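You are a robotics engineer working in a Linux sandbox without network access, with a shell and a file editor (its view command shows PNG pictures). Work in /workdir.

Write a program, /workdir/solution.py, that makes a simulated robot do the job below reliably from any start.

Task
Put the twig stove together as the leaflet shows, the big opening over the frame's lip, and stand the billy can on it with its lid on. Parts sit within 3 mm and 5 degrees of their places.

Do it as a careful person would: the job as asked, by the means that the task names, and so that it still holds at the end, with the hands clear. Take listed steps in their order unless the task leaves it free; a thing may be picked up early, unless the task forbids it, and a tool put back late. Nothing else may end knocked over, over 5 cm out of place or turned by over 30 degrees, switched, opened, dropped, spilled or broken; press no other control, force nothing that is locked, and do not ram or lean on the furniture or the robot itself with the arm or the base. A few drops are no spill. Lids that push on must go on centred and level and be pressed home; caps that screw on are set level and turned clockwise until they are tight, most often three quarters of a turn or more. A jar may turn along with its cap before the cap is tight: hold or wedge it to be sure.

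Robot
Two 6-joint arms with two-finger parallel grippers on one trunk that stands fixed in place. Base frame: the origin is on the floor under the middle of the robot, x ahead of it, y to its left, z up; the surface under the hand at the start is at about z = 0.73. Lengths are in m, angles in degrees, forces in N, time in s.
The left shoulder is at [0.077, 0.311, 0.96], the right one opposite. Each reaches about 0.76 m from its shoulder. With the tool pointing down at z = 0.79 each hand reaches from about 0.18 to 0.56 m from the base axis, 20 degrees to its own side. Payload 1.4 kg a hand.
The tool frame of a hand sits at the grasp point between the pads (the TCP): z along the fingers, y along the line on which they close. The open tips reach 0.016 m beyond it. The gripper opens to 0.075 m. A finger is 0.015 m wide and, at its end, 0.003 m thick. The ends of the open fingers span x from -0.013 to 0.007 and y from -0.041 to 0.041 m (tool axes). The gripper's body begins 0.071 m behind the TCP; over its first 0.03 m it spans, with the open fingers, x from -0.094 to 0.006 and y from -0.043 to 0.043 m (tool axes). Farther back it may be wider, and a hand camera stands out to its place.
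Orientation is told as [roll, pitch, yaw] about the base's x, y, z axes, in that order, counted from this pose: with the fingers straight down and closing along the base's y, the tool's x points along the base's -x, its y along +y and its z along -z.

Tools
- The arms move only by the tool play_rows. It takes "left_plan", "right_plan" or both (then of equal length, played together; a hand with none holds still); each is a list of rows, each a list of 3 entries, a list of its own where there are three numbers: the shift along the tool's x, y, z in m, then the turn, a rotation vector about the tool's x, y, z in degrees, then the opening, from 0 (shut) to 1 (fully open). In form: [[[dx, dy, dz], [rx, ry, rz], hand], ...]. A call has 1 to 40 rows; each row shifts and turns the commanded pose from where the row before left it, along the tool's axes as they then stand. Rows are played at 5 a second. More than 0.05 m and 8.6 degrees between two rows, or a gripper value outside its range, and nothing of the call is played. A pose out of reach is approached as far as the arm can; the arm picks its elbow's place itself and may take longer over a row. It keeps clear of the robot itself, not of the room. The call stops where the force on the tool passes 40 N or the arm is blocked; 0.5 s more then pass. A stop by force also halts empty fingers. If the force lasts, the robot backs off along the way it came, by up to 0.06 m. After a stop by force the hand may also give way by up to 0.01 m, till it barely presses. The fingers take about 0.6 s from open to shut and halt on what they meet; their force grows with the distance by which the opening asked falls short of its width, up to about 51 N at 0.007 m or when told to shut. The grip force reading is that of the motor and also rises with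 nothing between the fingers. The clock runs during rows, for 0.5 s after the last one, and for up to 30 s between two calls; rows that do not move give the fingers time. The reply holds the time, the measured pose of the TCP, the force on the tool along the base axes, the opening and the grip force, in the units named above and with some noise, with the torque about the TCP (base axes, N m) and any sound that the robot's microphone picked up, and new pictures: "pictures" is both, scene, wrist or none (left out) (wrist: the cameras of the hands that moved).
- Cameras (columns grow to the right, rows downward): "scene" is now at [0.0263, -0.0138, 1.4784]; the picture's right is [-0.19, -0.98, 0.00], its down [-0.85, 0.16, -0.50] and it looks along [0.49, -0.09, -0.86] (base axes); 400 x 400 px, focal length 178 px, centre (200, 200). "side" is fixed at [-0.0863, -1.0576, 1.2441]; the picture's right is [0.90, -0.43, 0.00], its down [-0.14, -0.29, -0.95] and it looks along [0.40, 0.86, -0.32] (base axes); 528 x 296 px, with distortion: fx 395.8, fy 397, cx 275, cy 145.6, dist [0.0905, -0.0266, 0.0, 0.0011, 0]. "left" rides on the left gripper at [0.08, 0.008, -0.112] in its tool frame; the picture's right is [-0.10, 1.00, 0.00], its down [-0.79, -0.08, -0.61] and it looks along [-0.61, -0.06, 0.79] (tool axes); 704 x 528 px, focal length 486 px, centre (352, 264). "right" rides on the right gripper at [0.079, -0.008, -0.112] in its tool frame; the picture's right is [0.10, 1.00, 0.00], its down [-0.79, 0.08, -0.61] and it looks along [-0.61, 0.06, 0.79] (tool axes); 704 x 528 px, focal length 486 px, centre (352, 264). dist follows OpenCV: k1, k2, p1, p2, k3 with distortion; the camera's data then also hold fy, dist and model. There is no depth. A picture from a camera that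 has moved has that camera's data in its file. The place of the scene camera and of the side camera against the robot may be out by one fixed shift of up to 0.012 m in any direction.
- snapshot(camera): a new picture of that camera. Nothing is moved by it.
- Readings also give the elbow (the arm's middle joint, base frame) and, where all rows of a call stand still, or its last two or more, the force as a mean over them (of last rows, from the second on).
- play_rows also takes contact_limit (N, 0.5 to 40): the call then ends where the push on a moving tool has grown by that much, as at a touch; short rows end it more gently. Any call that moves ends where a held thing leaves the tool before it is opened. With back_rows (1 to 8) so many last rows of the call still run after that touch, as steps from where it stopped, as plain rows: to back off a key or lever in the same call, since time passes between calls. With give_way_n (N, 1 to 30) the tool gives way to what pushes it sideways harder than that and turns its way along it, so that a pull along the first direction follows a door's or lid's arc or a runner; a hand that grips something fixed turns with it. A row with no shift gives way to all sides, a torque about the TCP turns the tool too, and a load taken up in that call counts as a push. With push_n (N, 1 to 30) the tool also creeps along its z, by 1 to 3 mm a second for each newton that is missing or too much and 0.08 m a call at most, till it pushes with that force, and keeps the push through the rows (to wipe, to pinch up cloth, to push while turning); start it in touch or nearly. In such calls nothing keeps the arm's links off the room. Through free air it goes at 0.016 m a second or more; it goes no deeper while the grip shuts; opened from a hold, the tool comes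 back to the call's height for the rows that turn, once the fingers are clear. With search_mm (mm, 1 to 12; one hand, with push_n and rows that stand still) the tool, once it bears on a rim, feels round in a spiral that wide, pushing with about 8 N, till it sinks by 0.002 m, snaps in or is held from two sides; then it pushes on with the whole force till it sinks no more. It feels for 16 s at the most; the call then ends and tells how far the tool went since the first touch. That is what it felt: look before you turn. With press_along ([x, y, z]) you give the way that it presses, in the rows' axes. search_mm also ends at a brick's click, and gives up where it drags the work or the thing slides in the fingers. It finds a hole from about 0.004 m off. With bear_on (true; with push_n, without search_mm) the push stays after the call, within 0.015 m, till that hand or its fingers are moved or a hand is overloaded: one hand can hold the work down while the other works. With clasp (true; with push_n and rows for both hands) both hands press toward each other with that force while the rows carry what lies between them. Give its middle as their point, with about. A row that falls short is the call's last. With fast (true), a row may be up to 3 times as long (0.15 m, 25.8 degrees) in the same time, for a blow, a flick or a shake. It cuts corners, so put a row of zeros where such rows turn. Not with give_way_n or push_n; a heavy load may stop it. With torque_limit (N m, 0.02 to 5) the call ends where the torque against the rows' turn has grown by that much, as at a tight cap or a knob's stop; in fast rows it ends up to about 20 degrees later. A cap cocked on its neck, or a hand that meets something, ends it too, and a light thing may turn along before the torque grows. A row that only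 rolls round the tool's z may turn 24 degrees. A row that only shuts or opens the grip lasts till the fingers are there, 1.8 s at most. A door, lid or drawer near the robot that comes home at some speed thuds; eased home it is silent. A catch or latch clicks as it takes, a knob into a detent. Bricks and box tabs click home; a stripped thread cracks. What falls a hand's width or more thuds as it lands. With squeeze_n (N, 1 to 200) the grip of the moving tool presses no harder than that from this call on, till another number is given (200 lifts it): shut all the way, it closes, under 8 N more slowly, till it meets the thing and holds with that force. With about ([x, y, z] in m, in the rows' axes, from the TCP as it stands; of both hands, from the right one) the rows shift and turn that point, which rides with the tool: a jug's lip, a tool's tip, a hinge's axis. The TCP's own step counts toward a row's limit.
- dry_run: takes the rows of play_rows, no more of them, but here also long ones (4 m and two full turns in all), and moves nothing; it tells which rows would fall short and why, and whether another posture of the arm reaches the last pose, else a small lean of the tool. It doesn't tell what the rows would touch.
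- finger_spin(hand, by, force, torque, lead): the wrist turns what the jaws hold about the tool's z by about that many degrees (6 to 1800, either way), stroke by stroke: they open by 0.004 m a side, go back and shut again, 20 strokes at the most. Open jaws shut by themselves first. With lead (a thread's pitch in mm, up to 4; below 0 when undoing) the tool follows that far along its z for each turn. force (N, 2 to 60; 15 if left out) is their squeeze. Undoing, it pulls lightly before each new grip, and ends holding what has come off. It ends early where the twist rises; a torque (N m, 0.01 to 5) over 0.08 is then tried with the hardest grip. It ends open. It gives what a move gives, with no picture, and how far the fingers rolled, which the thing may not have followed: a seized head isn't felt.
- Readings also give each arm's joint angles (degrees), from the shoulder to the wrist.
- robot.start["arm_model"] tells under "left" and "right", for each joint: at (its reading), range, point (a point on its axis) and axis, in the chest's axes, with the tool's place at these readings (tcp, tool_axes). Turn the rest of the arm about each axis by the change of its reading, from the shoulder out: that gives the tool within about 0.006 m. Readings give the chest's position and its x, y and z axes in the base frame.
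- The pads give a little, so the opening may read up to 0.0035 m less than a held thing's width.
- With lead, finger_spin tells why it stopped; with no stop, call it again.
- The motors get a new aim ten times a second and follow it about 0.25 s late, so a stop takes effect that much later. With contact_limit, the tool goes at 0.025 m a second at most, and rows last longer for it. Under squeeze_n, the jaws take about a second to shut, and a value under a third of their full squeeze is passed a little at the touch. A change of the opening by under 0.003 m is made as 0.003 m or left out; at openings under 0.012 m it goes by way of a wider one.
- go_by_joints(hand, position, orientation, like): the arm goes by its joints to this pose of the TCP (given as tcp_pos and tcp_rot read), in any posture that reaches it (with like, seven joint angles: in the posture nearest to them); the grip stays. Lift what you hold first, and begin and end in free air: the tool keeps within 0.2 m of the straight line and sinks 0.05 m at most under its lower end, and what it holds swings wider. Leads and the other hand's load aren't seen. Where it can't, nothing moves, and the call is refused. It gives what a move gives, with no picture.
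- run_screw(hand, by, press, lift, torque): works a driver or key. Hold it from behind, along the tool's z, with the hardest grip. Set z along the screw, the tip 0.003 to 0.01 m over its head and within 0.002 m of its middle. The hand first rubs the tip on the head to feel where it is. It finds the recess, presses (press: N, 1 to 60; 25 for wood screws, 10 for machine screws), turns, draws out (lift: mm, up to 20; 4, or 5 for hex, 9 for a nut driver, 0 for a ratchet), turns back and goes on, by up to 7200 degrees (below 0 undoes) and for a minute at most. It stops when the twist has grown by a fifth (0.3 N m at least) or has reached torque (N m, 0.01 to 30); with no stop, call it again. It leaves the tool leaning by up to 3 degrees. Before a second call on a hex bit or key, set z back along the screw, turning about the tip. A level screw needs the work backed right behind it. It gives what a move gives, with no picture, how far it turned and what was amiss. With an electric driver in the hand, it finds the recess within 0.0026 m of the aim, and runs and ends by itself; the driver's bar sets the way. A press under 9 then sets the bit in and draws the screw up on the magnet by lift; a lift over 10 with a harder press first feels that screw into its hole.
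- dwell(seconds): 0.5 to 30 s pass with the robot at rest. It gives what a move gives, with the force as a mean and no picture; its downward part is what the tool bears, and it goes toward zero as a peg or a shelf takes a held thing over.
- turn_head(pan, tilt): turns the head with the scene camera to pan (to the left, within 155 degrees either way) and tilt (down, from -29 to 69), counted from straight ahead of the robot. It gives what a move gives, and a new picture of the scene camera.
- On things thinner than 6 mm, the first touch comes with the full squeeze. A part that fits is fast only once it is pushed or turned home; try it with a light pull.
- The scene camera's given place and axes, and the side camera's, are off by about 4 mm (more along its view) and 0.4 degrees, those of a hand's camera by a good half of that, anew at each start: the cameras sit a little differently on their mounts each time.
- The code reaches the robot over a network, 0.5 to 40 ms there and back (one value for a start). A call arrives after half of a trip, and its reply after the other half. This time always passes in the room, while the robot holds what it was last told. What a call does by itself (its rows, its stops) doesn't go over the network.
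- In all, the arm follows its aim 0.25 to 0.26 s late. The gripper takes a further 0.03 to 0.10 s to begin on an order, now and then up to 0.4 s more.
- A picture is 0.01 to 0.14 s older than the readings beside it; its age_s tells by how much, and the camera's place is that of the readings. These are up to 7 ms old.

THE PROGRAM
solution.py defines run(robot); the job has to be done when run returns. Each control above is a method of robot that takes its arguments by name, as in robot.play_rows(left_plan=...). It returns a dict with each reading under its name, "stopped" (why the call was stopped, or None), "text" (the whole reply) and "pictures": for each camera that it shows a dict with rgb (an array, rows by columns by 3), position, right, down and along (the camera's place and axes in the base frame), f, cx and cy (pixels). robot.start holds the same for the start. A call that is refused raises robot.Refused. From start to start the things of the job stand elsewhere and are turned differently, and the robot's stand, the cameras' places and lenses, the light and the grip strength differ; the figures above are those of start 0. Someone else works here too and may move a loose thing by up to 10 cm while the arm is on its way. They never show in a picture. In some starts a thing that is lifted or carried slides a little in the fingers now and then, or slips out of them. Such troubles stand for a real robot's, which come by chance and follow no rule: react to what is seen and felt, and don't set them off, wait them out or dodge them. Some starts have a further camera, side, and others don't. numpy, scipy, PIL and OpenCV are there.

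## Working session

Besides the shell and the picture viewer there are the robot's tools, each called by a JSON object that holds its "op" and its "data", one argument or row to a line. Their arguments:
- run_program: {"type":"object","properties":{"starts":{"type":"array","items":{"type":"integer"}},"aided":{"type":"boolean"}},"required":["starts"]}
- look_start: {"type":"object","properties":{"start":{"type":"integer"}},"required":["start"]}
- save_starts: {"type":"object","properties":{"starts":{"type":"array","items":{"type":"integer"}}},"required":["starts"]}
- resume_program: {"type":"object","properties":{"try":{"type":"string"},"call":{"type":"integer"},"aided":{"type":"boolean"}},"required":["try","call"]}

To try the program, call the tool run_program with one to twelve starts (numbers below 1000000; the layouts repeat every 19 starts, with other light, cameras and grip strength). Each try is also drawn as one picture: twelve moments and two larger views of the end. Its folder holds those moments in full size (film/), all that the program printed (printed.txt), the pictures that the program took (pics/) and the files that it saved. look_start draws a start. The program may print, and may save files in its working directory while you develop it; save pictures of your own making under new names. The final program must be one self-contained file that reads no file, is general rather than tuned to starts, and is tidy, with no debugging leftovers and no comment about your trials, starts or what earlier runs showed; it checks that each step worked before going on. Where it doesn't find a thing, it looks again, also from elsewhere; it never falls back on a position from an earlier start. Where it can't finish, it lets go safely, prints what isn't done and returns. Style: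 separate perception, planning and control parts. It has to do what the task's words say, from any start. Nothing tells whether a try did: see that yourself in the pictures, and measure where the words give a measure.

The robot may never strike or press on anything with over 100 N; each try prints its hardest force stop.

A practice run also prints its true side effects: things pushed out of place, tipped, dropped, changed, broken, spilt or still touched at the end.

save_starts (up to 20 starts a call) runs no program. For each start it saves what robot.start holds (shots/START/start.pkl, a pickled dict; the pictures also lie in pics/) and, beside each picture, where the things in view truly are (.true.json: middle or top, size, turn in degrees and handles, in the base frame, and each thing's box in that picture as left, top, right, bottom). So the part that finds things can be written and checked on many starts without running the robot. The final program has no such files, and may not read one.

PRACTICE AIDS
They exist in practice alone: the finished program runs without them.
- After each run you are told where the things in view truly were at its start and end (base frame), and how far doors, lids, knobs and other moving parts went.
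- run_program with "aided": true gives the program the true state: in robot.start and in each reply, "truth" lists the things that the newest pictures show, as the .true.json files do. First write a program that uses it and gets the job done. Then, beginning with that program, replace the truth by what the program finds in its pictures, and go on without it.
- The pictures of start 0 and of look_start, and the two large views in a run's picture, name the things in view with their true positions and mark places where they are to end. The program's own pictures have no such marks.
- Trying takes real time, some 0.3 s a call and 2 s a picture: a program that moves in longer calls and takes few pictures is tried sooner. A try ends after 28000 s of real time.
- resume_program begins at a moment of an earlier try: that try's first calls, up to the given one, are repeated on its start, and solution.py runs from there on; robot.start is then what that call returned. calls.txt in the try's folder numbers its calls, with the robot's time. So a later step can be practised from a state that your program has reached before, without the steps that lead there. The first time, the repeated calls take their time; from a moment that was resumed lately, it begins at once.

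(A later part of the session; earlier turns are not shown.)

```bash
cd /workdir; sed -n 291,540p src/07_*; cat src/07x*
```

```text
# ======================================================================================================
# Planning: shifting things on the bench, so that the arms reach them
# ======================================================================================================

Stroke = namedtuple('Stroke', 'merit arm thing handle grip goal')

BENCH_MARGIN, SHORTEST_STROKE = 7 * MM, 11 * MM
HOLDER_LEEWAY, HOLDER_TURN = 36 * MM, 18
WAY_COST, STROKE_COST = 20, 1.5                      # in merit: of each metre of sliding, and of each stroke


def spots(places):
    """Coordinates of places on the bench in which distances tell how far a thing's rim has to slide."""
    return np.concatenate([places[..., :2, 3], 0.07 * places[..., :2, 0]], -1)


def keeps_clear(room, way):
    """Whether there is room enough after so long a way; near its start (the first) it may be as tight as there."""
    return room > np.minimum(BENCH_MARGIN, room[0] - 3 * MM + 0.3 * way)


class BenchPlanner(MovePlanner):
    """Finds better places for things on the bench, and the strokes that take them there."""

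    def imagined(self, thing, place, scene):
        """The scene with a thing, and all that it carries, at another place."""
        change = place @ inverse(scene[thing])
        return {**scene, **{member: change @ scene[member] for member in self.world.family(thing)}}

    def room_for(self, thing, places, scene):
        """Clearance of a thing at these places from the other things and from the patch's rim."""
        group = self.world.family(thing)
        points = np.vstack([apply(at, shape.skeleton) for shape, at in self.world.members(group)] + [np.zeros(3)])
        points = points[np.unique(np.round(points[:, :2] / (5 * MM)), axis=0, return_index=True)[1]]
        return self.patch.room(solids_of(scene, group), apply(places, points)).min(-1)

    def places_around(self, thing, centre, reach, spacing, turns, scene, margin=BENCH_MARGIN):
        """Free places for a thing on a grid around centre."""
        offsets = np.arange(-(reach // spacing), reach // spacing + 1) * spacing
        x, y, yaw = (axis.ravel() for axis in np.meshgrid(offsets, offsets, turns))
        x, y, yaw = np.array([x + centre[0, 3], y + centre[1, 3], yaw + yaw_of(centre)])[:, np.hypot(x, y) <= reach]
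        places = twist(np.column_stack([x, y, 0 * x + BENCH_Z, 0 * x, 0 * x, yaw * DEG]))
        return places[self.room_for(thing, places, scene) > margin]

    def stroke(self, thing, goal, scene):
        """The best way for a free hand to slide a thing straight to goal, or None."""
        group = self.world.family(thing)
        path = np.vstack([[scene[thing]], line(scene[thing], goal, 10)])
        way = np.linalg.norm(spots(path) - spots(path[0]), axis=1)
        if not keeps_clear(self.room_for(thing, path, scene) + 2 * MM, way).all():
            return None
        handles = [member for member in group if member.shape in GRIPS
                   and (member is thing or thing.shape is REST or member.shape in (FEED_PLATE, VENT_PLATE))]
        found = []
        for arm, handle in itertools.product(self.world.arms, handles):
            tools, merit = self.picks(arm, handle, scene)
            if self.world.held(arm) or not len(tools):
                continue
            options, grip = GRIPS[handle.shape], inverse(scene[thing]) @ scene[handle] @ tools
            on_the_way = Space(self.patch, arm, solids_of(scene, group), options.opening)
            merit = np.minimum(merit, merits(arm, path[:, None] @ grip, [0], on_the_way).min(0))
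            merit = np.minimum(merit, merits(arm, goal @ grip, [0, options.rise / 2, options.rise], on_the_way))
            found.append(Stroke(merit.max() - 3 * (handle is not thing), arm, thing, handle, tools[merit.argmax()], goal))
        return max((stroke for stroke in found if stroke.merit > USABLE), key=lambda s: s.merit, default=None)

    def better_place(self, thing, worth, scene, turns=(0,)):
        """The stroke that does most for the worth of a scene by shifting a thing, or None. Holders stay near home."""
        if thing.shape in GRIPS:
            price, places = WAY_COST, self.places_around(thing, scene[thing], 0.2, 40 * MM, turns, scene)
        else:
            price, places = 3 * WAY_COST, self.places_around(thing, thing.home, HOLDER_LEEWAY, HOLDER_LEEWAY / 3.01,
                                                             np.linspace(-HOLDER_TURN, HOLDER_TURN, 5), scene)
        ways = np.linalg.norm(spots(places) - spots(scene[thing]), axis=1)
        costs = np.where(ways > SHORTEST_STROKE, STROKE_COST + price * ways, np.inf)
        now = worth(scene)
        best, chosen = now if now > USABLE else -np.inf, None
        for k in np.argsort(costs)[:300]:
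            if PLENTY - costs[k] <= best:
                break
            value = min(worth(self.imagined(thing, places[k], scene)), PLENTY)
            stroke = self.stroke(thing, places[k], scene) if value > max(best + costs[k], USABLE) else None
            if stroke:
                best, chosen = value - costs[k], stroke
        return chosen

    def free_place(self, arm, part, grip, scene):
        """The merit of putting a part down in this grip, and the free place on the bench for it, near its home."""
        places = self.places_around(part, part.home, 0.5, 20 * MM, np.arange(-180, 180, 30), scene)
        options = GRIPS[part.shape]
        space = Space(self.patch, arm, solids_of(scene, [part]), options.opening)
        merit = merits(arm, places @ grip, [0, options.rise], space)
        if not (merit > 0).any():
            return -1, None
        costs = 2 * WAY_COST * np.linalg.norm(spots(places) - spots(part.home), axis=1)
        best = np.argmax(np.where(merit > 0, merit - costs, -np.inf))
        return merit[best], places[best]


class SitePlanner:
    """Finds the frame a site at which the arms reach the seats of some steps, and a way to slide it there."""

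    def __init__(self, planner, frame, steps, scene):
        self.planner, self.frame, self.steps = planner, frame, steps
        margin = min(BENCH_MARGIN, planner.room_for(frame, scene[frame][None], {})[0] - 3 * MM)
        sites = planner.places_around(frame, scene[frame], 0.3, 14 * MM, np.arange(-180, 180, 12), {}, margin)
        self.places = np.vstack([[scene[frame]], sites])
        tree = KDTree(spots(self.places))
        self.links = tree.sparse_distance_matrix(tree, 21 * MM, output_type='coo_matrix').tocsr()
        self.apart = np.linalg.norm(tree.data - tree.data[0], axis=1)
        self.reach = np.full(len(self.places), float(AMPLE))
        for step in steps:
            if step.base is frame and step.parts[0].shape is not CAN:
                usable = self.reach > USABLE
                self.reach[usable] = np.minimum(self.reach[usable], planner.reach(step, scene, self.places[usable]))
        self.reach *= nearness(self.places)

    def _ways(self, scene):
        """For each site the cost of the way there, and the site before it on that way."""
        free = keeps_clear(self.planner.room_for(self.frame, self.places, scene), self.apart)
        lengths, before = dijkstra(self.links.multiply(np.where(free, 1, 1000)), indices=0, limit=1,
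                                   return_predecessors=True)
        return np.where(self.reach > USABLE, WAY_COST * lengths, np.inf), before

    def _strokes(self, site, before, scene):
        """The strokes, three at most, that take the frame along the way to a site; none if there are no such."""
        way, strokes = [], []
        while site > 0:
            way, site = way + [site], before[site]
        while way and len(strokes) < 3:
            tries = ((k, self.planner.stroke(self.frame, self.places[way[k]], scene)) for k in range(0, len(way), 2))
            left, stroke = next((pair for pair in tries if pair[1]), (0, None))
            if not stroke:
                return []
            way, strokes = way[:left], strokes + [stroke]
            scene = self.planner.imagined(self.frame, stroke.goal, scene)
        return [] if way else strokes

    def promise(self, scene):
        """By reach alone, the merit of the best site that the things of a scene leave open, less part of its cost."""
        return (self.reach - self._ways(scene)[0] / 3).max()

    def best(self, scene):
        """The merit of the best site in a scene, and the first stroke towards it."""
        costs, before = self._ways(scene)
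        score, merit, first = -100, -100, None
        for k in np.argsort(costs - self.reach)[:80]:
            if self.reach[k] - costs[k] < score + 0.5:
                break
            needed = max(USABLE, score + costs[k])
            exact = self.planner.rehearse(self.steps, self.planner.imagined(self.frame, self.places[k], scene), needed)
            strokes = self._strokes(k, before, scene) if exact > needed else []
            if strokes and exact - STROKE_COST * (len(strokes) - 1) > needed:
                score, merit, first = exact - costs[k] - STROKE_COST * (len(strokes) - 1), exact, strokes[0]
        return merit, first

    def plan(self, scene, movable):
        """The same, but if no good site is open, the first stroke may take another thing out of the way."""
        merit, first = self.best(scene)
        for thing in movable:
            stroke = self.planner.better_place(thing, self.promise, scene) if merit < GOOD else None
            if stroke:
                cleared = self.best(self.planner.imagined(thing, stroke.goal, scene))[0]
                if cleared > max(merit + STROKE_COST, USABLE):
                    merit, first = cleared, stroke
        return merit, first


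# ======================================================================================================
# Planning: where a hand camera should look from
# ======================================================================================================

View = namedtuple('View', 'worth arm joints')


def live_space(world, patch, arm, opening=None, other_postures=()):
    """The room that an arm has now. While a thing is lost, that is only what lies above the kit."""
    other = world.other(arm)
    floor = BENCH_Z + KIT_HEIGHT * any(thing.lost for thing in world.things)
    centres, radii = arm_balls(other.side, np.array([other.joints, *other_postures]), other.opening, world.load(other))
    return Space(patch, arm, solids_of(world.scene()), arm.opening if opening is None else opening, load=world.load(arm),
                 other_arm=(centres.reshape(-1, 3), np.tile(radii, len(centres))), floor=floor)


class ViewPlanner:
    """Draws camera poses that an arm can take around a point, and rates what they would show."""

    def __init__(self, world, space, random):
        self.world, self.space, self.arm, self.random = world, space, space.arm, random

    def _poses(self, middle, distances, elevations, avoid):
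        count = 5000
        azimuth, roll = self.random.uniform(-np.pi, np.pi, (2, count))
        angles = np.column_stack([azimuth, np.pi / 2 + self.random.uniform(*elevations, count) * DEG, roll])
        cameras = np.tile(np.eye(4), (count, 1, 1))
        cameras[:, :3, :3] = Rotation.from_euler('ZYZ', angles).as_matrix()
        cameras[:, :3, 3] = middle - cameras[:, :3, 2] * self.random.uniform(*distances, (count, 1))
        cameras = cameras @ turn('x', -9)
        joints, slack = self.arm.solve(cameras @ inverse(self.arm.camera.local))
        keep = slack > 8
        for place in avoid:
            keep &= np.linalg.norm(cameras[:, :3, 3] - place, axis=1) > 0.08
        cameras, joints = cameras[keep][:400], joints[keep][:400]
        keep = self.space.clearance(joints) > 30 * MM if len(joints) else []
        return list(zip(cameras[keep], joints[keep]))[:50]

    def _ranked(self, poses, worth):
        views = [View(worth(camera) - 0.02 * abs(joints - self.arm.joints).max(), self.arm, joints)
                 for camera, joints in poses]
        return sorted(views, key=lambda view: -view.worth)

    def whole(self, thing, avoid):
        """Views, best first, that show all of a thing; on the bench, however it is turned.

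        A lip or a handle shows best from steeply above.
        """
        group, halo = self.world.family(thing), Shape()
        points = np.vstack([apply(at, shape.skeleton) for shape, at in self.world.members(group)])
        radius, height = np.hypot(*points[:, :2].T).max(), points[:, 2].max()
        halo.circle((0, 0, 0), radius / MM)
        halo.circle((0, 0, height / MM), 0.7 * radius / MM)
        middle = apply(thing.pose, np.array([0, 0, height / 3]))

        def worth(camera):
            if thing.on_bench and not thing.fallen:
                share = len(self.world.shown(self.arm, camera, group, [(halo, np.eye(4))]).points) / len(halo.points)
            else:
                share = 3 * len(self.world.shown(self.arm, camera, group).points) / len(thing.shape.points)
            edge_on = thing.shape.edge_on((inverse(thing.pose) @ camera)[:3, 3])
            distance = np.linalg.norm(camera[:3, 3] - middle)
            return share - edge_on - distance + bool(thing.shape.mark) * (camera[2, 3] - middle[2]) / distance

        near = self._poses(middle, (0.17 + radius, 0.27 + radius), (32, 75), avoid)
        return self._ranked(near or self._poses(middle, (0.2 + radius, 0.42 + radius), (15, 75), avoid), worth)

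    def fitting(self, part, base):
        """Views, best first, that tell where a part is against its base."""
        lever = np.diag([1, 1, 0.3, 0.05 ** 2, 0.05 ** 2, 0.05 ** 2 * bool(part.shape.symmetry)])

        def doubt(camera, thing):
            slopes = self.world.shown(self.arm, camera, [thing]).slopes
            usable = len(slopes) > 2 * FEWEST_POINTS and not thing.shape.edge_on((inverse(thing.pose) @ camera)[:3, 3])
            information = edge_information(slopes, np.full(len(slopes), 0.15 * usable))[0]
            return np.linalg.inv(information + np.linalg.inv(spread(4, 4)))

        def worth(camera):
            return -np.sqrt(np.trace((doubt(camera, part) + doubt(camera, base)) @ lever)) / MM

        middle = part.pose[:3, 3] * (1, 1, 0) + (0, 0, (3 * part.pose[2, 3] + base.pose[2, 3]) / 4)
        return self._ranked(self._poses(middle, (0.22, 0.36), (15, 60), ()), worth)


# ======================================================================================================
# Planning: taking up a fallen sheet in any grip, and passing it from hand to hand
# ======================================================================================================

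Rescue = namedtuple('Rescue', 'merit arm options grip held')
Handover = namedtuple('Handover', 'posture grip')

FINGER_TIP = 9 * MM                                  # ahead of the pads' middle
RESCUE_LIFT = 0.1
LEAST_PITCH = 35 * DEG                               # keeps the gripper's body off the bench


def rim_grips(shape, pry=0, depth=16):
    """Grips on a sheet's faces, all round its rim.

    With the tool pried up from the sheet's plane, one finger hooks under the rim and the other bears on top.
    """
    slant, anchors = depth * np.tan(pry * DEG), []
    for angle, share in itertools.product((0, 90, 180, 270), (-0.7, -0.35, 0, 0.35, 0.7)):
        along, _, across = shape.half[::-1 if angle % 180 else 1]
        rim = shape.middle @ turn('y', angle) @ shift(share * along, 0, across)
        anchors.append(rim @ turn('x', pry) @ shift(0, -slant * MM / 2, FINGER_TIP - depth * MM))
    options = grips(anchors, width=2, opening=abs(slant) + 16, rise=30, tilts=(-45, -22, 0, 22, 45))
    return options._replace(tilts=(options.tilts + abs(pry)) / 2, widths=(THINNEST, (abs(slant) + 7) * MM))


def edge_grips(strips, width):
    """Grips from either face on the two edges of strips of a sheet, which run along x."""
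    anchors = [strip @ turn('x', angle) @ shift(z=FINGER_TIP - MM) for strip in strips for angle in (-90, 90)]
    return grips(anchors, width, opening=width + 16, rise=26, tilts=(-12, 0, 12, 24))


RIM_GRIPS = {shape: rim_grips(shape) for shape in (BAR, FEED_PLATE, VENT_PLATE)}
PRYING_GRIPS = [rim_grips(VENT_PLATE, sign * pry, depth)
                for pry, depth in ((25, 16), (40, 14), (55, 11)) for sign in (-1, 1)]
EDGE_GRIPS = {
    BAR: [edge_grips([shift(x * MM, 0, 12 * MM) for x in (-38, -25, 25, 38)], width=24)],
    FEED_PLATE: [edge_grips([shift(z=15 * MM)], width=30),
                 edge_grips([shift(x * MM, 0, 52 * MM) @ turn('y', 90) for x in (-39.75, 39.75)], width=19.5)],
    VENT_PLATE: [],
}
BENCH = block_shape(4000, 4000, BENCH_Z / MM, symmetry=1)


def backed_off(tool, length):
    return tool @ shift(z=-length)


class RescuePlanner:
    """Finds a way to get hold of a fallen sheet, and to pass it on till a hand holds it as it needs to."""

    def __init__(self, planner, random):
        self.planner, self.world, self.patch, self.random = planner, planner.world, planner.patch, random

    def _grip_merits(self, arm, part, options, scene):
        tools = scene[part] @ options.tools
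        ways = np.stack([backed_off(tools, 3 * MM), backed_off(tools, options.rise / 2), backed_off(tools, options.rise),
                         raised(tools, RESCUE_LIFT / 2), raised(tools, RESCUE_LIFT)], 1)
        low = [thing for thing in scene if thing.shape in (RACK, REST)]
        close = [(BENCH, np.eye(4))] + [(thing.shape, scene[thing]) for thing in low]
        space = Space(self.patch, arm, solids_of(scene, [part] + low), options.opening, close, floor=0)
        merit = np.full(len(tools), -1.0)
        steep = tools[:, 2, 2] < -np.sin(LEAST_PITCH)
        merit[steep] = merits(arm, ways[steep], [0], space).min(1)
        return merit

    def rescue(self, part, scene):
        """The best way to take up a fallen sheet. Chance has a say, so that a grip that fails is not tried for ever."""
        rim, best = RIM_GRIPS[part.shape], Rescue(-1, None, None, None, None)
        kinds = [(options, options) for options in EDGE_GRIPS[part.shape] + [rim]]
        kinds += [(options, rim) for options in PRYING_GRIPS * (part.shape is not BAR)]
        for arm, (options, held) in itertools.product(self.world.arms, kinds):
            merit = self._grip_merits(arm, part, options, scene)
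            merit *= (merit > USABLE) * (1 - options.tilts / 150) * self.random.uniform(0.85, 1, len(merit))
            if merit.max() > best.merit:
                best = Rescue(merit.max(), arm, options, options.tools[merit.argmax()], held.tools[merit.argmax()])
        return best

    def _offers(self, arm, part, scene):
        """Poses in which an arm can offer a sheet so that its weight does not swing it, and postures; nearest first."""
        count = 20000
        middles = np.tile(np.eye(4), (count, 1, 1))
        middles[:, :3, :3] = Rotation.from_quat(self.random.normal(size=(count, 4))).as_matrix()
        middles[:, :3, 3] = self.random.uniform((0.3, -0.08, 0.97), (0.45, 0.08, 1.08), (count, 3))
        tools = middles @ inverse(part.local @ part.shape.middle)
        levers = np.cross(middles[:, :3, 3] - tools[:, :3, 3], tools[:, :3, 1])[:, 2]
        tools = np.vstack([[arm.tool.pose], tools[abs(levers) < 15 * MM]])
        postures, slack = arm.solve(tools)
        slack = np.minimum(slack, arm.solve(backed_off(tools, 40 * MM))[1] + GOOD)
        kept = np.flatnonzero(slack > PLENTY)[:600]
        space = Space(self.patch, arm, solids_of(scene), arm.opening, load=self.world.load(arm))
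        kept = kept[space.clearance(postures[kept]) > 40 * MM]
        kept = kept[np.argsort(np.linalg.norm(postures[kept] - arm.joints, axis=1))]
        return tools[kept] @ part.local, postures[kept]

    def _meetings(self, arm, part, tools, scene):
        """For each grip of the other hand the best posture in which an arm can offer a part, and its merit."""
        (places, postures), taker, found = self._offers(arm, part, scene), self.world.other(arm), []
        for grip in tools:
            way = np.array([grip, backed_off(grip, 40 * MM)])
            k = np.minimum(taker.solve(places[:, None] @ way)[1].min(1), AMPLE).argmax()
            space = Space(self.patch, taker, solids_of(scene), 0.4, other_arm=arm_balls(arm.side, postures[k], 0.4))
            found.append((postures[k], merits(taker, places[k] @ way, [0], space).min()))
        return [np.array(column) for column in zip(*found)]

    def handover(self, arm, part, steps, scene):
        """The best way to pass a part to the other hand, or None.

        That hand should be able to do one of these steps with it; else it takes it low down, to pass it back.
        """
        taker, standard, rim = self.world.other(arm), GRIPS[part.shape].tools, RIM_GRIPS[part.shape].tools
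        postures, merit = self._meetings(arm, part, standard, scene)
        for step in steps:
            move = max((self.planner.move(taker, part, (standard, merit), step, k, scene) for k in range(len(step.seats))),
                       key=lambda move: move.merit)
            if move.merit > USABLE:
                return Handover(postures[(standard == move.grip).all((1, 2)).argmax()], move.grip)
        postures, merit = self._meetings(arm, part, rim, scene)
        away = np.linalg.norm(backed_off(rim, 0.06)[:, :3, 3] - standard[:, :3, 3].mean(0), axis=1)
        k = np.argmax(np.minimum(merit, PLENTY) * away)
        return Handover(postures[k], rim[k]) if merit[k] > USABLE else None
```

```bash
cd /workdir; cat src/08*
```

```text
# ======================================================================================================
# Control
# ======================================================================================================

BRISK, STEADY, GENTLE = 36 * MM, 22 * MM, 7 * MM         # way per row
FRICTION = np.array([0.12, 0.68, 0.45, 0.42, 0.18, 0.12]) * DEG      # by which a turning joint trails its command
TRIM_GAINS = np.array([0.8, 0.8, 0.45, 0.45, 0.8, 0.8])              # lower for the joints that stick and slip
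SLIGHT_TURN, SCATTER, MOST_BIAS = 0.15 * DEG, 1.5 * DEG, 4 * DEG
ROWS_PER_CALL = 40
MISS_WEIGHTS = np.array([1, 1, 0.4, 0.03, 0.03, 0.05])
HEADROOM = 20 * MM


def reading(reply, side):
    rotation = Rotation.from_euler('xyz', reply[side + '_tcp_rot'], degrees=True).as_matrix()
    return pose(rotation, reply[side + '_tcp_pos']) @ TOOL_DOWN


def miss(actual, wanted):
    """How far something is off its pose, with most weight on where it is sideways."""
    turned = motion_between(wanted, actual)[3:]
    return np.linalg.norm(np.r_[actual[:3, 3] - wanted[:3, 3], wanted[:3, :3] @ turned] * MISS_WEIGHTS)


def directions(start, path):
    """The way, from -1 to 1, in which each joint is turning at each posture of a path."""
    ways, behind = [], start
    for posture in path:
        behind = np.clip(behind, posture - SLIGHT_TURN, posture + SLIGHT_TURN)
        ways.append((posture - behind) / SLIGHT_TURN)
    return np.array(ways)


class Drive:
    """Moves one arm. Its soft joints come to rest short of their command, so it aims that much beyond."""

    def __init__(self, robot, world, arm):
        self.robot, self.world, self.arm = robot, world, arm
        self.command = forward(arm.side, arm.read).tool
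        self.aim, self.bias = arm.joints, np.zeros(6)    # the last posture asked for, and each joint's steady lag
        self.width = FULL_OPENING

    @property
    def dropped(self):
        """The part that the hand should hold, if its fingers have shut on nothing."""
        return self.world.held(self.arm) if self.width < THINNEST else None

    def _play(self, rows):
        side = self.arm.side
        for first in range(0, len(rows), ROWS_PER_CALL):
            plan = [[row[:3].tolist(), (row[3:] / DEG).tolist(), float(self.arm.opening)]
                    for row in rows[first:first + ROWS_PER_CALL]]
            try:
                reply = self.robot.play_rows(**{side + '_plan': plan})
            except self.robot.Refused as refusal:
                self.command = forward(side, self.arm.read).tool
                raise Failure(f'a move of the {side} arm was refused ({refusal})') from refusal
            for arm in self.world.arms:
                self.world.take_reading(arm, reading(reply, arm.side))
            self.width = reply[side + '_grip_width']
            if reply['stopped']:
                self.command = reading(reply, side)
                raise Failure(f'the {side} arm was stopped ({reply["stopped"]})')
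            if self.dropped:
                raise Failure(f'the {self.dropped.name} has slipped out')

    def _trim(self, wanted):
        """Learns from how far the joints are off a posture. Too large a bias is moved into the command."""
        side, short = self.arm.side, wanted - self.arm.joints
        self.bias = self.bias + short - (1 - TRIM_GAINS) * np.clip(short, -SCATTER, SCATTER)
        if abs(self.bias).max() > MOST_BIAS:
            self.command, self.bias = forward(side, backward(side, self.command)[0] - self.bias).tool, np.zeros(6)

    def follow(self, path, pace, touching=False):
        """Goes through these postures (true joint angles) and comes to rest."""
        arm, rows, path = self.arm, [], np.array(path)
        commands = path - arm.error_at(path) + self.bias + FRICTION * directions(arm.joints, path)
        for target in forward(arm.side, np.clip(commands, JOINT_LOW, JOINT_HIGH)).tool:
            motion = motion_between(self.command, target)
            count = int(max(np.linalg.norm(motion[:3]) / (1.3 * pace), np.linalg.norm(motion[3:]) / (8 * DEG))) + 1
            for place in line(self.command, target, count):
                rows.append(motion_between(self.command, place))
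                self.command = place
        self.aim = path[-1]
        self._play(rows + [np.zeros(6)])
        if not touching:
            self._trim(self.aim)

    def travel(self, corners):
        """Goes along a route, with a short rest at each corner so as not to cut it."""
        path, last, pace = [], self.arm.joints, STEADY if self.world.held(self.arm) else BRISK
        for corner in corners:
            path += [*joint_line(self.arm.side, last, corner, pace), corner]
            last = corner
        self.follow(path, pace)

    def _postures(self, places, body):
        joints, slack = self.arm.solve(places @ inverse(body.pose) @ self.arm.tool.pose)
        if slack[-1] < -3:
            raise Failure(f'the {self.arm.side} arm does not reach that far')
        return joints

    def glide(self, goal, body, touching=False):
        """Takes the tool, or a body that goes with it, straight to goal."""
        places = line(body.pose, goal, int(gap(body.pose, goal) / GENTLE) + 1)
        self.follow(self._postures(places, body), GENTLE, touching)

    def rise(self, height):
        self.glide(raised(self.arm.tool.pose, height), self.arm.tool)

    def relax(self):
        """Stops pushing, if something holds the arm off its aim."""
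        if gap(forward(self.arm.side, self.aim).tool, self.arm.pose) > 4 * MM:
            self.follow([self.arm.joints], GENTLE, touching=True)

    def retreat(self, height):
        """Takes the tool up by height: straight, or as much back along its fingers as the reach demands."""
        tool = self.arm.tool.pose
        back = tool @ shift(z=height / min(tool[2, 2], -0.5))
        goals = line(raised(tool, height), back, 3)
        goals = np.vstack([[raised(tool, height)], goals])
        self.glide(goals[np.argmax(np.minimum(self.arm.solve(goals)[1], 1))], self.arm.tool)

    def settle(self, goal, body, tolerance, tries=6):
        """Brings a body that goes with the tool to goal, going by the readings; tells how far off it stays."""
        stuck = 0
        for _ in range(tries):
            before = miss(body.pose, goal)
            if before < tolerance or stuck == 2:
                break
            self.glide(goal, body)
            stuck = stuck + 1 if miss(body.pose, goal) > max(0.9 * before, 5 * MM) else 0
        return miss(body.pose, goal)

    def sink(self, seat, body, low, stride, push):
        """Lowers a body over a seat till it is low, or lags by push behind its aim; tells its height.

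        It may touch things on the way, so it is trimmed only sideways.
        """
        aim = height = body.pose[2, 3] - seat[2, 3]
        for _ in range(20):
            if height < low or height - aim > push:
                break
            aim -= min(stride, height - low + 1.3 * MM)
            self.glide(raised(seat, aim), body, touching=True)
            height = body.pose[2, 3] - seat[2, 3]
            self._trim(self._postures(raised(seat, height)[None], body)[0])
        return height

    def drag(self, goal, body):
        """Slides a body over the bench to goal, aiming beyond it by as much as it stays behind."""
        aim = goal
        for _ in range(3):
            self.glide(aim, body, touching=True)
            behind = motion_between(body.pose, goal) * (1, 1, 0, 0, 0, 1)
            if not 2.5 * MM < gap(twist(behind), np.eye(4)) < 30 * MM:
                break
            aim = aim @ twist(0.8 * behind)

    def set_fingers(self, opening):
        self.arm.opening = opening
        self._play([np.zeros(6)] * 4)

    def arrive(self, goal):
        """Takes the tool straight to goal; tells whether it got there without meeting anything."""
        tool = self.arm.tool
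        self.glide(goal, tool, touching=True)
        return gap(tool.pose, goal) < 9 * MM and self.settle(goal, tool, 1.5 * MM) < 4 * MM

    def shut(self, widths):
        """Shuts the fingers; tells whether they halt between these two widths."""
        self.set_fingers(0.0)
        return widths[0] < self.width < widths[1]

    def back_out(self, opening):
        """Eases off, opens the fingers and draws them back along their length."""
        self.relax()
        self.set_fingers(opening)
        self.glide(backed_off(self.arm.tool.pose, 35 * MM), self.arm.tool)

    def picture(self):
        return self.robot.snapshot(camera=self.arm.side)['pictures'][self.arm.side]


class Pilot:
    """Takes the arms about the bench, clear of the things and of each other."""

    def __init__(self, robot, world, random):
        self.world, self.random, self.patch = world, random, None
        self.drives = {arm: Drive(robot, world, arm) for arm in world.arms}

    def space(self, arm, opening=None, other_postures=()):
        return live_space(self.world, self.patch, arm, opening, other_postures)

    def withdraw(self, arm):
        """Lifts a hand till neither it nor its load is in or against anything, straight up if it reaches."""
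        space, tool = self.space(arm), arm.tool.pose
        space.other_arm = None
        if space.clearance(arm.joints[None])[0] >= 4 * MM:
            return
        up, back, inward = np.array([0, 0, 1]), -tool[:3, 2], SHOULDER[arm.side] - tool[:3, 3]
        inward /= np.linalg.norm(inward)
        for way in (up, (up + back) / 2, back, (2 * up + inward) / 3, (up + inward) / 2, (up + 3 * inward) / 4):
            goals = np.array([shift(*way * length) @ tool for length in np.arange(5, 140, 5) * MM])
            joints, slack = arm.solve(goals)
            way_out = (space.clearance(joints) > 8 * MM) & (slack > -3)
            if way_out.any():
                return self.drives[arm].glide(goals[way_out.argmax()], arm.tool)
        raise Failure(f'the {arm.side} hand cannot get clear')

    def make_way(self, arm, postures):
        """Parks the other arm if it is near any of these postures of an arm."""
        space = self.space(arm)
        space.solids = []
        beside_other = space.clearance(postures)
        space.other_arm = None
        if (beside_other < np.minimum(space.clearance(postures), 40 * MM)).any():
            self.park(self.world.other(arm))

    def try_route(self, arm, goal, opening):
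        """Takes an arm to a posture if there is a clear route past the other one; tells if so."""
        self.withdraw(arm)
        route = plan_route(self.space(arm, max(arm.opening, opening)), goal, self.random)
        if route is not None:
            arm.opening = opening
            self.drives[arm].travel(route)
        return route is not None

    def park(self, arm):
        if abs(arm.joints - PARKED[arm.side]).max() > 6 * DEG and not self.try_route(arm, PARKED[arm.side], arm.opening):
            raise Failure(f'there is no clear way back for the {arm.side} arm')

    def travel(self, arm, goal, opening):
        """Takes an arm to a posture by a clear route; the other one makes way if it has to."""
        self.make_way(arm, goal[None])
        if not self.try_route(arm, goal, opening):
            self.park(self.world.other(arm))
            if not self.try_route(arm, goal, opening):
                raise Failure(f'there is no clear way for the {arm.side} arm')

    def hover(self, arm, tool, height, opening):
        """Takes the tool to a height over a pose, or a little more, and tells the postures of the way down."""
        heights = (height + HEADROOM, height + HEADROOM / 2, height, height / 2, 0)
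        joints, slack = arm.solve(np.array([raised(tool, height) for height in heights]))
        self.make_way(arm, joints)
        self.travel(arm, joints[0 if slack[0] > 3 else 1 if slack[1] > 3 else 2], opening)
        return joints[2:]
```

```bash
cd /workdir; sed -n 1,370p src/09*
```

```text
# ======================================================================================================
# The job: the kit, and keeping track of it
# ======================================================================================================

# How deep a part slides in, how far the arm may lag in seating it, how near the middle it has to be set,
# how high it is let go (it settles by itself; a hand would push it aside), and its play once it is there.
BETWEEN_POSTS = Fitting(88 * MM, 8 * MM, 1.2 * MM, 1.7 * MM, spread((2, 2, 0.6), (0.7, 0.7, 2)))
IN_SLOTS = Fitting(88 * MM, 16 * MM, 4 * MM, 1.7 * MM, spread((1, 0.4, 0.8), (0.4, 0.6, 0.4)))
IN_NOTCHES = Fitting(14 * MM, 5 * MM, 1.7 * MM, 1.7 * MM, spread((2, 0.6, 0.7), (8, 0.6, 0.6)))
ON_BARS = Fitting(1.5 * MM, 2 * MM, 1.2 * MM, 2.1 * MM, spread((8, 8, 0.6), (1, 1, 10)))
IN_RIM = Fitting(7 * MM, 3 * MM, 2.5 * MM, 1.7 * MM, spread((1, 1, 0.8), (1.2, 1.2, 10)))
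IN_RACK = Fitting(16 * MM, 8 * MM, 4 * MM, 1.7 * MM, spread((3, 0.6, 0.8), (2, 1, 1)))
IN_REST = IN_RACK._replace(depth=8 * MM)


class Kit:
    """The things of the job and the leaflet's steps."""

    def __init__(self):
        self.frame = frame = Thing('frame', FRAME, Blob(IRON, 0.012, 0.062))
        self.lid = lid = Thing('lid', LID, Blob(GREEN, 0.008, 0.045))
        self.can = can = Thing('billy can', CAN, Blob(GREEN, 0.012, 0.042))
        self.rack = rack = Thing('plate holder', RACK, Blob(TAN, 0.04, 0.08))
        self.rest = rest = Thing('bar rest', REST, Blob(TAN, 0.016, 0.04))
        self.grate = grate = Thing('grate', GRATE, Blob(RUST, 0.017, 0.05))
        sheet = Blob(TAN, 0.002, 0.05)
        feed = Thing('feed plate', FEED_PLATE, sheet, rack, RACK_SLOTS[0])
        vents = [Thing('vent plate', VENT_PLATE, sheet, rack, slot) for slot in RACK_SLOTS[1:]]
        self.bars = bars = [Thing('pot bar', BAR, Blob(IRON, 0.002, 0.03), rest, slot) for slot in REST_SLOTS]
        self.things = [frame, lid, can, rack, rest, grate, feed, *vents, *bars]
        self.steps = [
            Step([grate], frame, [GRATE_SEAT], BETWEEN_POSTS),
            Step(vents, frame, VENT_SEATS, IN_SLOTS),
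            Step([feed], frame, [FEED_SEAT], IN_SLOTS),
            Step(bars, frame, BAR_SEATS, IN_NOTCHES),
            Step([can], frame, [CAN_SEAT], ON_BARS),
            Step([lid], can, [LID_SEAT], IN_RIM),
        ]

    def rank(self, part):
        return next(k for k, step in enumerate(self.steps) if part in step.parts)

    def step_of(self, part):
        return self.steps[self.rank(part)]

    def stacked(self):
        """Those of the bars, the can and the lid that lie on their bases, from the lowest up."""
        return [part for part in (*self.bars, self.can, self.lid) if part.parent is self.step_of(part).base]


class Scout:
    """Finds the things and looks at them."""

    def __init__(self, robot, world, pilot, random):
        self.robot, self.world, self.pilot, self.random = robot, world, pilot, random
        self.missed = []                                 # things that may not be where they were

    def sighting(self, arm):
        return Sighting(self.world, arm, self.pilot.drives[arm].picture())

    def _would_show(self, arm, focus):
        shown = [len(self.world.shown(arm, arm.camera.pose, [thing]).points) for thing in focus
                 if not thing.shape.edge_on((inverse(thing.pose) @ arm.camera.pose)[:3, 3])]
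        return max(shown, default=0) > 3 * FEWEST_POINTS

    def expect(self, arms, focus):
        """Looks with these hands, and fails if one of the things in focus is not about where it should be."""
        evidence = Counter()
        for arm in [arm for arm in arms if self._would_show(arm, focus)] or arms:
            evidence.update(self.sighting(arm).check(focus))
        gone = [thing for thing in evidence if evidence[thing] < 0]
        self.missed = [thing for thing in dict.fromkeys(self.missed + gone) if evidence[thing] <= 0]
        for thing in focus:
            if thing in gone or thing.root in gone:
                raise Failure(f'the {thing.name} is not where it was')

    def watch(self, helper, part, base, way_down=()):
        """Takes the free hand to where it sees a part and its base well, clear of the other arm's way."""
        planner = ViewPlanner(self.world, self.pilot.space(helper, 1.0, way_down), self.random)
        for view in planner.fitting(part, base)[:4]:
            if self.pilot.try_route(helper, view.joints, 1.0):
                return

    def view_whole(self, thing, eyes):
        """A sighting by the free hand that can best see a thing, from somewhere other than eyes."""
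        views = [view for arm in self.world.arms if not self.world.held(arm)
                 for view in ViewPlanner(self.world, self.pilot.space(arm, 1.0), self.random).whole(thing, eyes)[:3]]
        for view in sorted(views, key=lambda view: -view.worth):
            if self.pilot.try_route(view.arm, view.joints, 1.0):
                eyes.append(view.arm.camera.pose[:3, 3])
                return self.sighting(view.arm)
        raise Failure(f'no hand can look at the {thing.name}')

    def _overview(self):
        for arm in self.world.arms:
            self.pilot.park(arm)
        return self.robot.turn_head(pan=0, tilt=58)['pictures']['scene']

    def _guess(self, thing, picture, taken):
        tints = [member.blob.tint for member in self.world.family(thing)]
        self.world.lose(thing, on_bench(*likely_place(picture, thing.blob, tints, taken), 0))

    def _read_mark(self, sighting, thing):
        """Whether a picture shows a thing's lip or handle where it is expected. If elsewhere, it is taken as seen."""
        angle = sighting.mark_turn(thing)
        if angle is not None and abs(angle) > 3:
            self.world.put(thing, thing.parent, thing.local @ turn('z', angle), spread((2, 2, 0.5), (0.15, 0.15, 2)))
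            sighting.follow(self.world.family(thing))
        return angle is not None and abs(angle) < 6

    def check_turn(self, thing, eyes):
        """Looks at a thing from new sides till one bears out which way it is turned; tells if one does."""
        for _ in range(6):
            sighting = self.view_whole(thing, eyes)
            if sighting.follow(self.world.family(thing)) < 0:
                break
            if self._read_mark(sighting, thing):
                return True
        return False

    def _confirm(self, thing):
        """Whether the hand cameras find a lost thing near its guessed place, and which way it is turned.

        Unless it shows plainly and cannot be mistaken, two views have to agree.
        """
        eyes, places = [], []
        while thing.lost and len(places) < 4 and len(eyes) < len(places) + 2:
            sighting = self.view_whole(thing, eyes)
            share = sighting.search(thing)
            if share and thing.shape.mark:
                self._read_mark(sighting, thing)
                thing.lost = not self.check_turn(thing, eyes)
                break
            if share:
                agreed = any(gap(nearest_turn(thing, place), thing.pose) < 22 * MM for place in places)
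                places.append(thing.pose)
                if agreed or share > SEEN_PLAINLY and not thing.shape.look_alikes:
                    thing.lost = False
                    sighting.check(self.world.family(thing))
        return not thing.lost

    def find(self, thing, picture=None):
        """Finds a thing on the bench: the head camera tells where to look, the hand cameras make sure."""
        failed = []
        for _ in range(6):
            picture = picture or self._overview()
            others = [(other.pose[:2, 3], 1.5 * other.blob.radius) for other in self.world.things
                      if other.on_bench and not other.lost and other not in self.missed]
            self._guess(thing, picture, others + failed)
            place = thing.pose[:2, 3]
            if self._confirm(thing):
                thing.home = thing.pose if thing.home is None else thing.home
                return
            failed, picture = failed + [(place, 50 * MM)] if len(failed) < 3 else [], None
        raise Failure(f'the {thing.name} is nowhere to be seen')

    def is_at(self, thing, parent, local):
        """Whether good views show a thing about there, alone or with what it carries.

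        From one side a lying sheet may look like a standing one, so for a sheet two views have to agree.
        """
        eyes, shown = [], []
        if parent is not thing.parent or local is not thing.local:
            self.world.put(thing, parent, local, spread(1, 1))
        thing.lost = False
        self.world.loosen(thing, thing.slip)
        while len(shown) < 1 + thing.shape.sheet:
            evidence = self.view_whole(thing, eyes).check([thing]).get(thing, 0)
            shown += [thing.local] * bool(evidence > 2)
            if evidence < -2 or len(eyes) > len(shown) + 2:
                return False
        if thing.shape is CAN:
            self.check_turn(thing, eyes)
        return gap(shown[0], shown[-1]) < 4 * MM

    def measure(self, part, base, seat, play):
        """Estimates afresh how a part lies in its seat, and tells whether it shows there.

        One view may mistake a sheet's faces for each other. So unless two show it square, the median of three counts.
        """
        seat, eyes, errors = inverse(base.pose) @ nearest_turn(part, base.pose @ seat), [], []
        while len(eyes) < 5 and len(errors) < 2 + any(np.linalg.norm(error[3:]) > SQUARE for error in errors):
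            self.world.put(part, base, seat, play)
            if self.view_whole(part, eyes).check([base, part]).get(part, 0) > 10:
                errors.append(motion_between(seat, part.local))
        self.world.put(part, base, seat @ twist(np.median(errors or [np.zeros(6)], 0)), NUDGED)
        return bool(errors)

    def _free_slots(self, part):
        slots = REST_SLOTS if part.shape is BAR else RACK_SLOTS
        return [(part.holder, slot) for slot in slots
                if all(gap(nearest_turn(other, part.holder.pose @ slot), other.pose) > 15 * MM
                       for other in self.world.family(part.holder)[1:])]

    def find_fallen(self, part, places):
        """Finds a plate or a bar at one of places or fallen near where it was last, from more and more views."""
        spot, eyes, search = part.pose[:2, 3], [], FallenSheet(self.world, part, self.random)
        area, places = Thing(part.name, FALL_AREA, None), places + self._free_slots(part)
        area.local = on_bench(*spot, 0)
        for views, needed in ((4, 55), (2, 45), (2, 22)):
            for _ in range(views):
                sighting = self.view_whole(area, eyes)
                sighting.check([])
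                search.add(sighting)
            merit, parent, local = search.likeliest(spot, places)
            places.append((parent, local))
            if merit > needed:
                self.world.put(part, parent, local, spread(2, 2))
                part.lost = False
                return
        raise Failure(f'the {part.name} is nowhere to be seen')

    def find_in_hand(self, part):
        """Finds how a part sits in the fingers, where it may have slid or swung round. Two views have to agree."""
        eyes, shown, part.lost = [], 0, True
        self.world.loosen(part, part.slip)
        for view in range(8):
            sighting = self.view_whole(part, eyes) if view else self.sighting(part.parent.parent)
            sighting.check([])
            as_expected = sighting.search_hand(part)
            shown = shown if as_expected is None else shown * as_expected + 1
            if shown == 2:
                part.lost = False
                return
        raise Failure(f'the {part.name} does not show in the hand')

    def relocate(self, thing, places=()):
        """Looks for a missed thing in its hand, or at these places, which are (parent, pose), and then on the bench."""
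        last_seen = thing.pose
        if thing.in_hand:
            self.find_in_hand(thing)
        elif not any(self.is_at(thing, parent, local) for parent, local in places):
            self.world.lose(thing, last_seen)
            if thing.shape.sheet:
                self.find_fallen(thing, places)
            else:
                self.find(thing)
        self.missed = [other for other in self.missed if other is not thing]

    def survey(self):
        """Finds the whole kit and marks off its patch of the bench."""
        if self.pilot.patch is None:
            for arm in self.world.arms:
                self.pilot.drives[arm].travel([PARKED[arm.side]])
        picture, taken = self._overview(), []
        loose = [thing for thing in self.world.things if thing.on_bench]
        for thing in loose:
            self._guess(thing, picture, taken)
            taken.append((thing.pose[:2, 3], 1.5 * thing.blob.radius))
        circle = np.column_stack([np.cos(np.arange(16) * np.pi / 8), np.sin(np.arange(16) * np.pi / 8)])
        self.pilot.patch = Patch([place + 0.8 * radius * circle for place, radius in taken])
        for thing in loose:
            self.find(thing, picture)
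        outlines = []
        for thing, (place, _) in zip(loose, taken):
            back = place - thing.pose[:2, 3]
            moved_left = 45 * MM < np.linalg.norm(back) < 130 * MM and back[1] < 0 < place[1]
            outline = np.vstack([apply(member.pose, member.shape.skeleton) for member in self.world.family(thing)])
            outlines.append(outline + (0, back[1] * moved_left, 0))
        self.pilot.patch = Patch([outline[:, :2] for outline in outlines], free_to_the_left(picture, np.vstack(outlines)))


# ======================================================================================================
# The job: handling the parts
# ======================================================================================================

SQUARE = 1.8 * DEG
LIGHT_PUSH = 5.5 * MM                                    # lag of the arm at the mouth of a seat
HANDLE_PLAY = 5 * MM
PUT_DOWN = spread((4, 4, 0.5), (0.15, 0.15, 4))


def splayed(seat, degrees):
    """A plate's seat, tipped so that the foot stands out."""
    outward = np.append(seat[:2, 3], 0) / np.linalg.norm(seat[:2, 3])
    tipping = Rotation.from_rotvec(degrees * DEG * np.cross(outward, (0, 0, 1))).as_matrix()
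    return pose(tipping @ seat[:3, :3], seat[:3, 3] + degrees * 2 * MM * outward)


class Fitter:
    """Takes up parts and seats them, looking before and after each move."""

    def __init__(self, world, pilot, scout):
        self.world, self.pilot, self.scout, self.drives = world, pilot, scout, pilot.drives

    def approach(self, arm, part, start, opening):
        """Takes the tool to a pose (the part's axes) just short of a part, correcting it by what its camera sees."""
        self.pilot.hover(arm, raised(part.pose @ start, -30 * MM), 30 * MM, opening)
        for _ in range(4):
            self.scout.expect([arm], [part])
            off = miss(arm.tool.pose, part.pose @ start)
            self.drives[arm].settle(part.pose @ start, arm.tool, 1.5 * MM)
            if off < 4 * MM:
                break

    def grasp(self, arm, part, grip):
        """Shuts the fingers on a part from above."""
        drive, options = self.drives[arm], GRIPS[part.shape]
        self.approach(arm, part, inverse(part.pose) @ raised(part.pose @ grip, options.rise), options.opening)
        if not (drive.arrive(part.pose @ grip) and drive.shut(options.widths)):
            self.let_go(arm, part)
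            self.scout.missed.append(part)
            raise Failure(f'the fingers did not get round the {part.name}')

    def let_go(self, arm, part):
        """Eases off, opens the fingers and lifts them clear."""
        drive, options = self.drives[arm], GRIPS[part.shape]
        drive.relax()
        drive.set_fingers(options.opening)
        drive.retreat(options.rise)

    def pick(self, arm, part, grip):
        """Takes up a part and makes sure that it came along."""
        lift, below = lift_out(part, self.world.scene()), part.root
        self.grasp(arm, part, grip)
        self.world.pinch(arm, part, grip)
        if below is not part:
            self.world.loosen(below, on_bench_spread(1, 0.7))
        self.drives[arm].rise(lift)
        self.scout.expect([arm], [part])

    def height_seen(self, part, base, seat):
        """Looks at a part and its base, and tells how high it is over its seat."""
        self.world.loosen(part, spread(0.2, 0.2))
        self.world.loosen(base.root, on_bench_spread(0.2, 0.15))
        self.scout.expect(self.world.arms, [base, part])
        return seat_error(part, base, seat)[2]

    def align(self, arm, part, base, seat, mouth):
        """Brings a held part down to just over the mouth of its seat, as the hand cameras see it."""
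        drive = self.drives[arm]
        for _ in range(4):
            drive.settle(raised(base.pose @ seat, mouth + 10 * MM), part, 1.5 * MM, tries=3)
            height = self.height_seen(part, base, seat)
            if miss(part.pose, raised(base.pose @ seat, height)) < 2.5 * MM:
                break
        drive.settle(raised(base.pose @ seat, mouth + 4 * MM), part, 0.7 * MM)

    def enter(self, arm, part, step, seat):
        """Leads a held part through the mouth of its seat."""
        low = max(step.fitting.depth - 8 * MM, step.fitting.hang + 2.3 * MM)
        for _ in range(4):
            self.align(arm, part, step.base, seat, step.fitting.depth)
            if self.drives[arm].sink(step.base.pose @ seat, part, low, 5 * MM, LIGHT_PUSH) < low + 2 * MM:
                return
        raise Failure(f'the {part.name} does not go in')

    def seat(self, arm, part, step, seat):
        """Takes a part that has entered its seat down to just short of its end, in the seat's middle.

        A plate that comes to stand on the grate's edge is eased up, and goes down again with its foot turned out.
        """
        drive, base, fitting = self.drives[arm], step.base, step.fitting
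        low, aim = fitting.hang + 1.7 * MM, seat
        slides_home = max(low + 1.7 * MM, fitting.depth / 9)
        for tries in range(1, 6):
            if drive.sink(base.pose @ aim, part, fitting.hang + MM, 20 * MM, fitting.push) < low:
                drive.settle(raised(base.pose @ seat, fitting.hang), part, 0.6 * fitting.leeway)
            height = self.height_seen(part, base, seat)
            error = seat_error(part, base, seat)
            centred = np.hypot(*error[:2]) < fitting.leeway and abs(error[5]) < SQUARE
            if centred and height < (low if tries < 3 else slides_home):
                return
            if fitting is IN_SLOTS and height > slides_home:
                aim = splayed(seat, 1 + tries % 2)
                drive.glide(raised(base.pose @ aim, height + 6 * MM), part, touching=True)
        if height > slides_home:
            raise Failure(f'the {part.name} does not go down')
```

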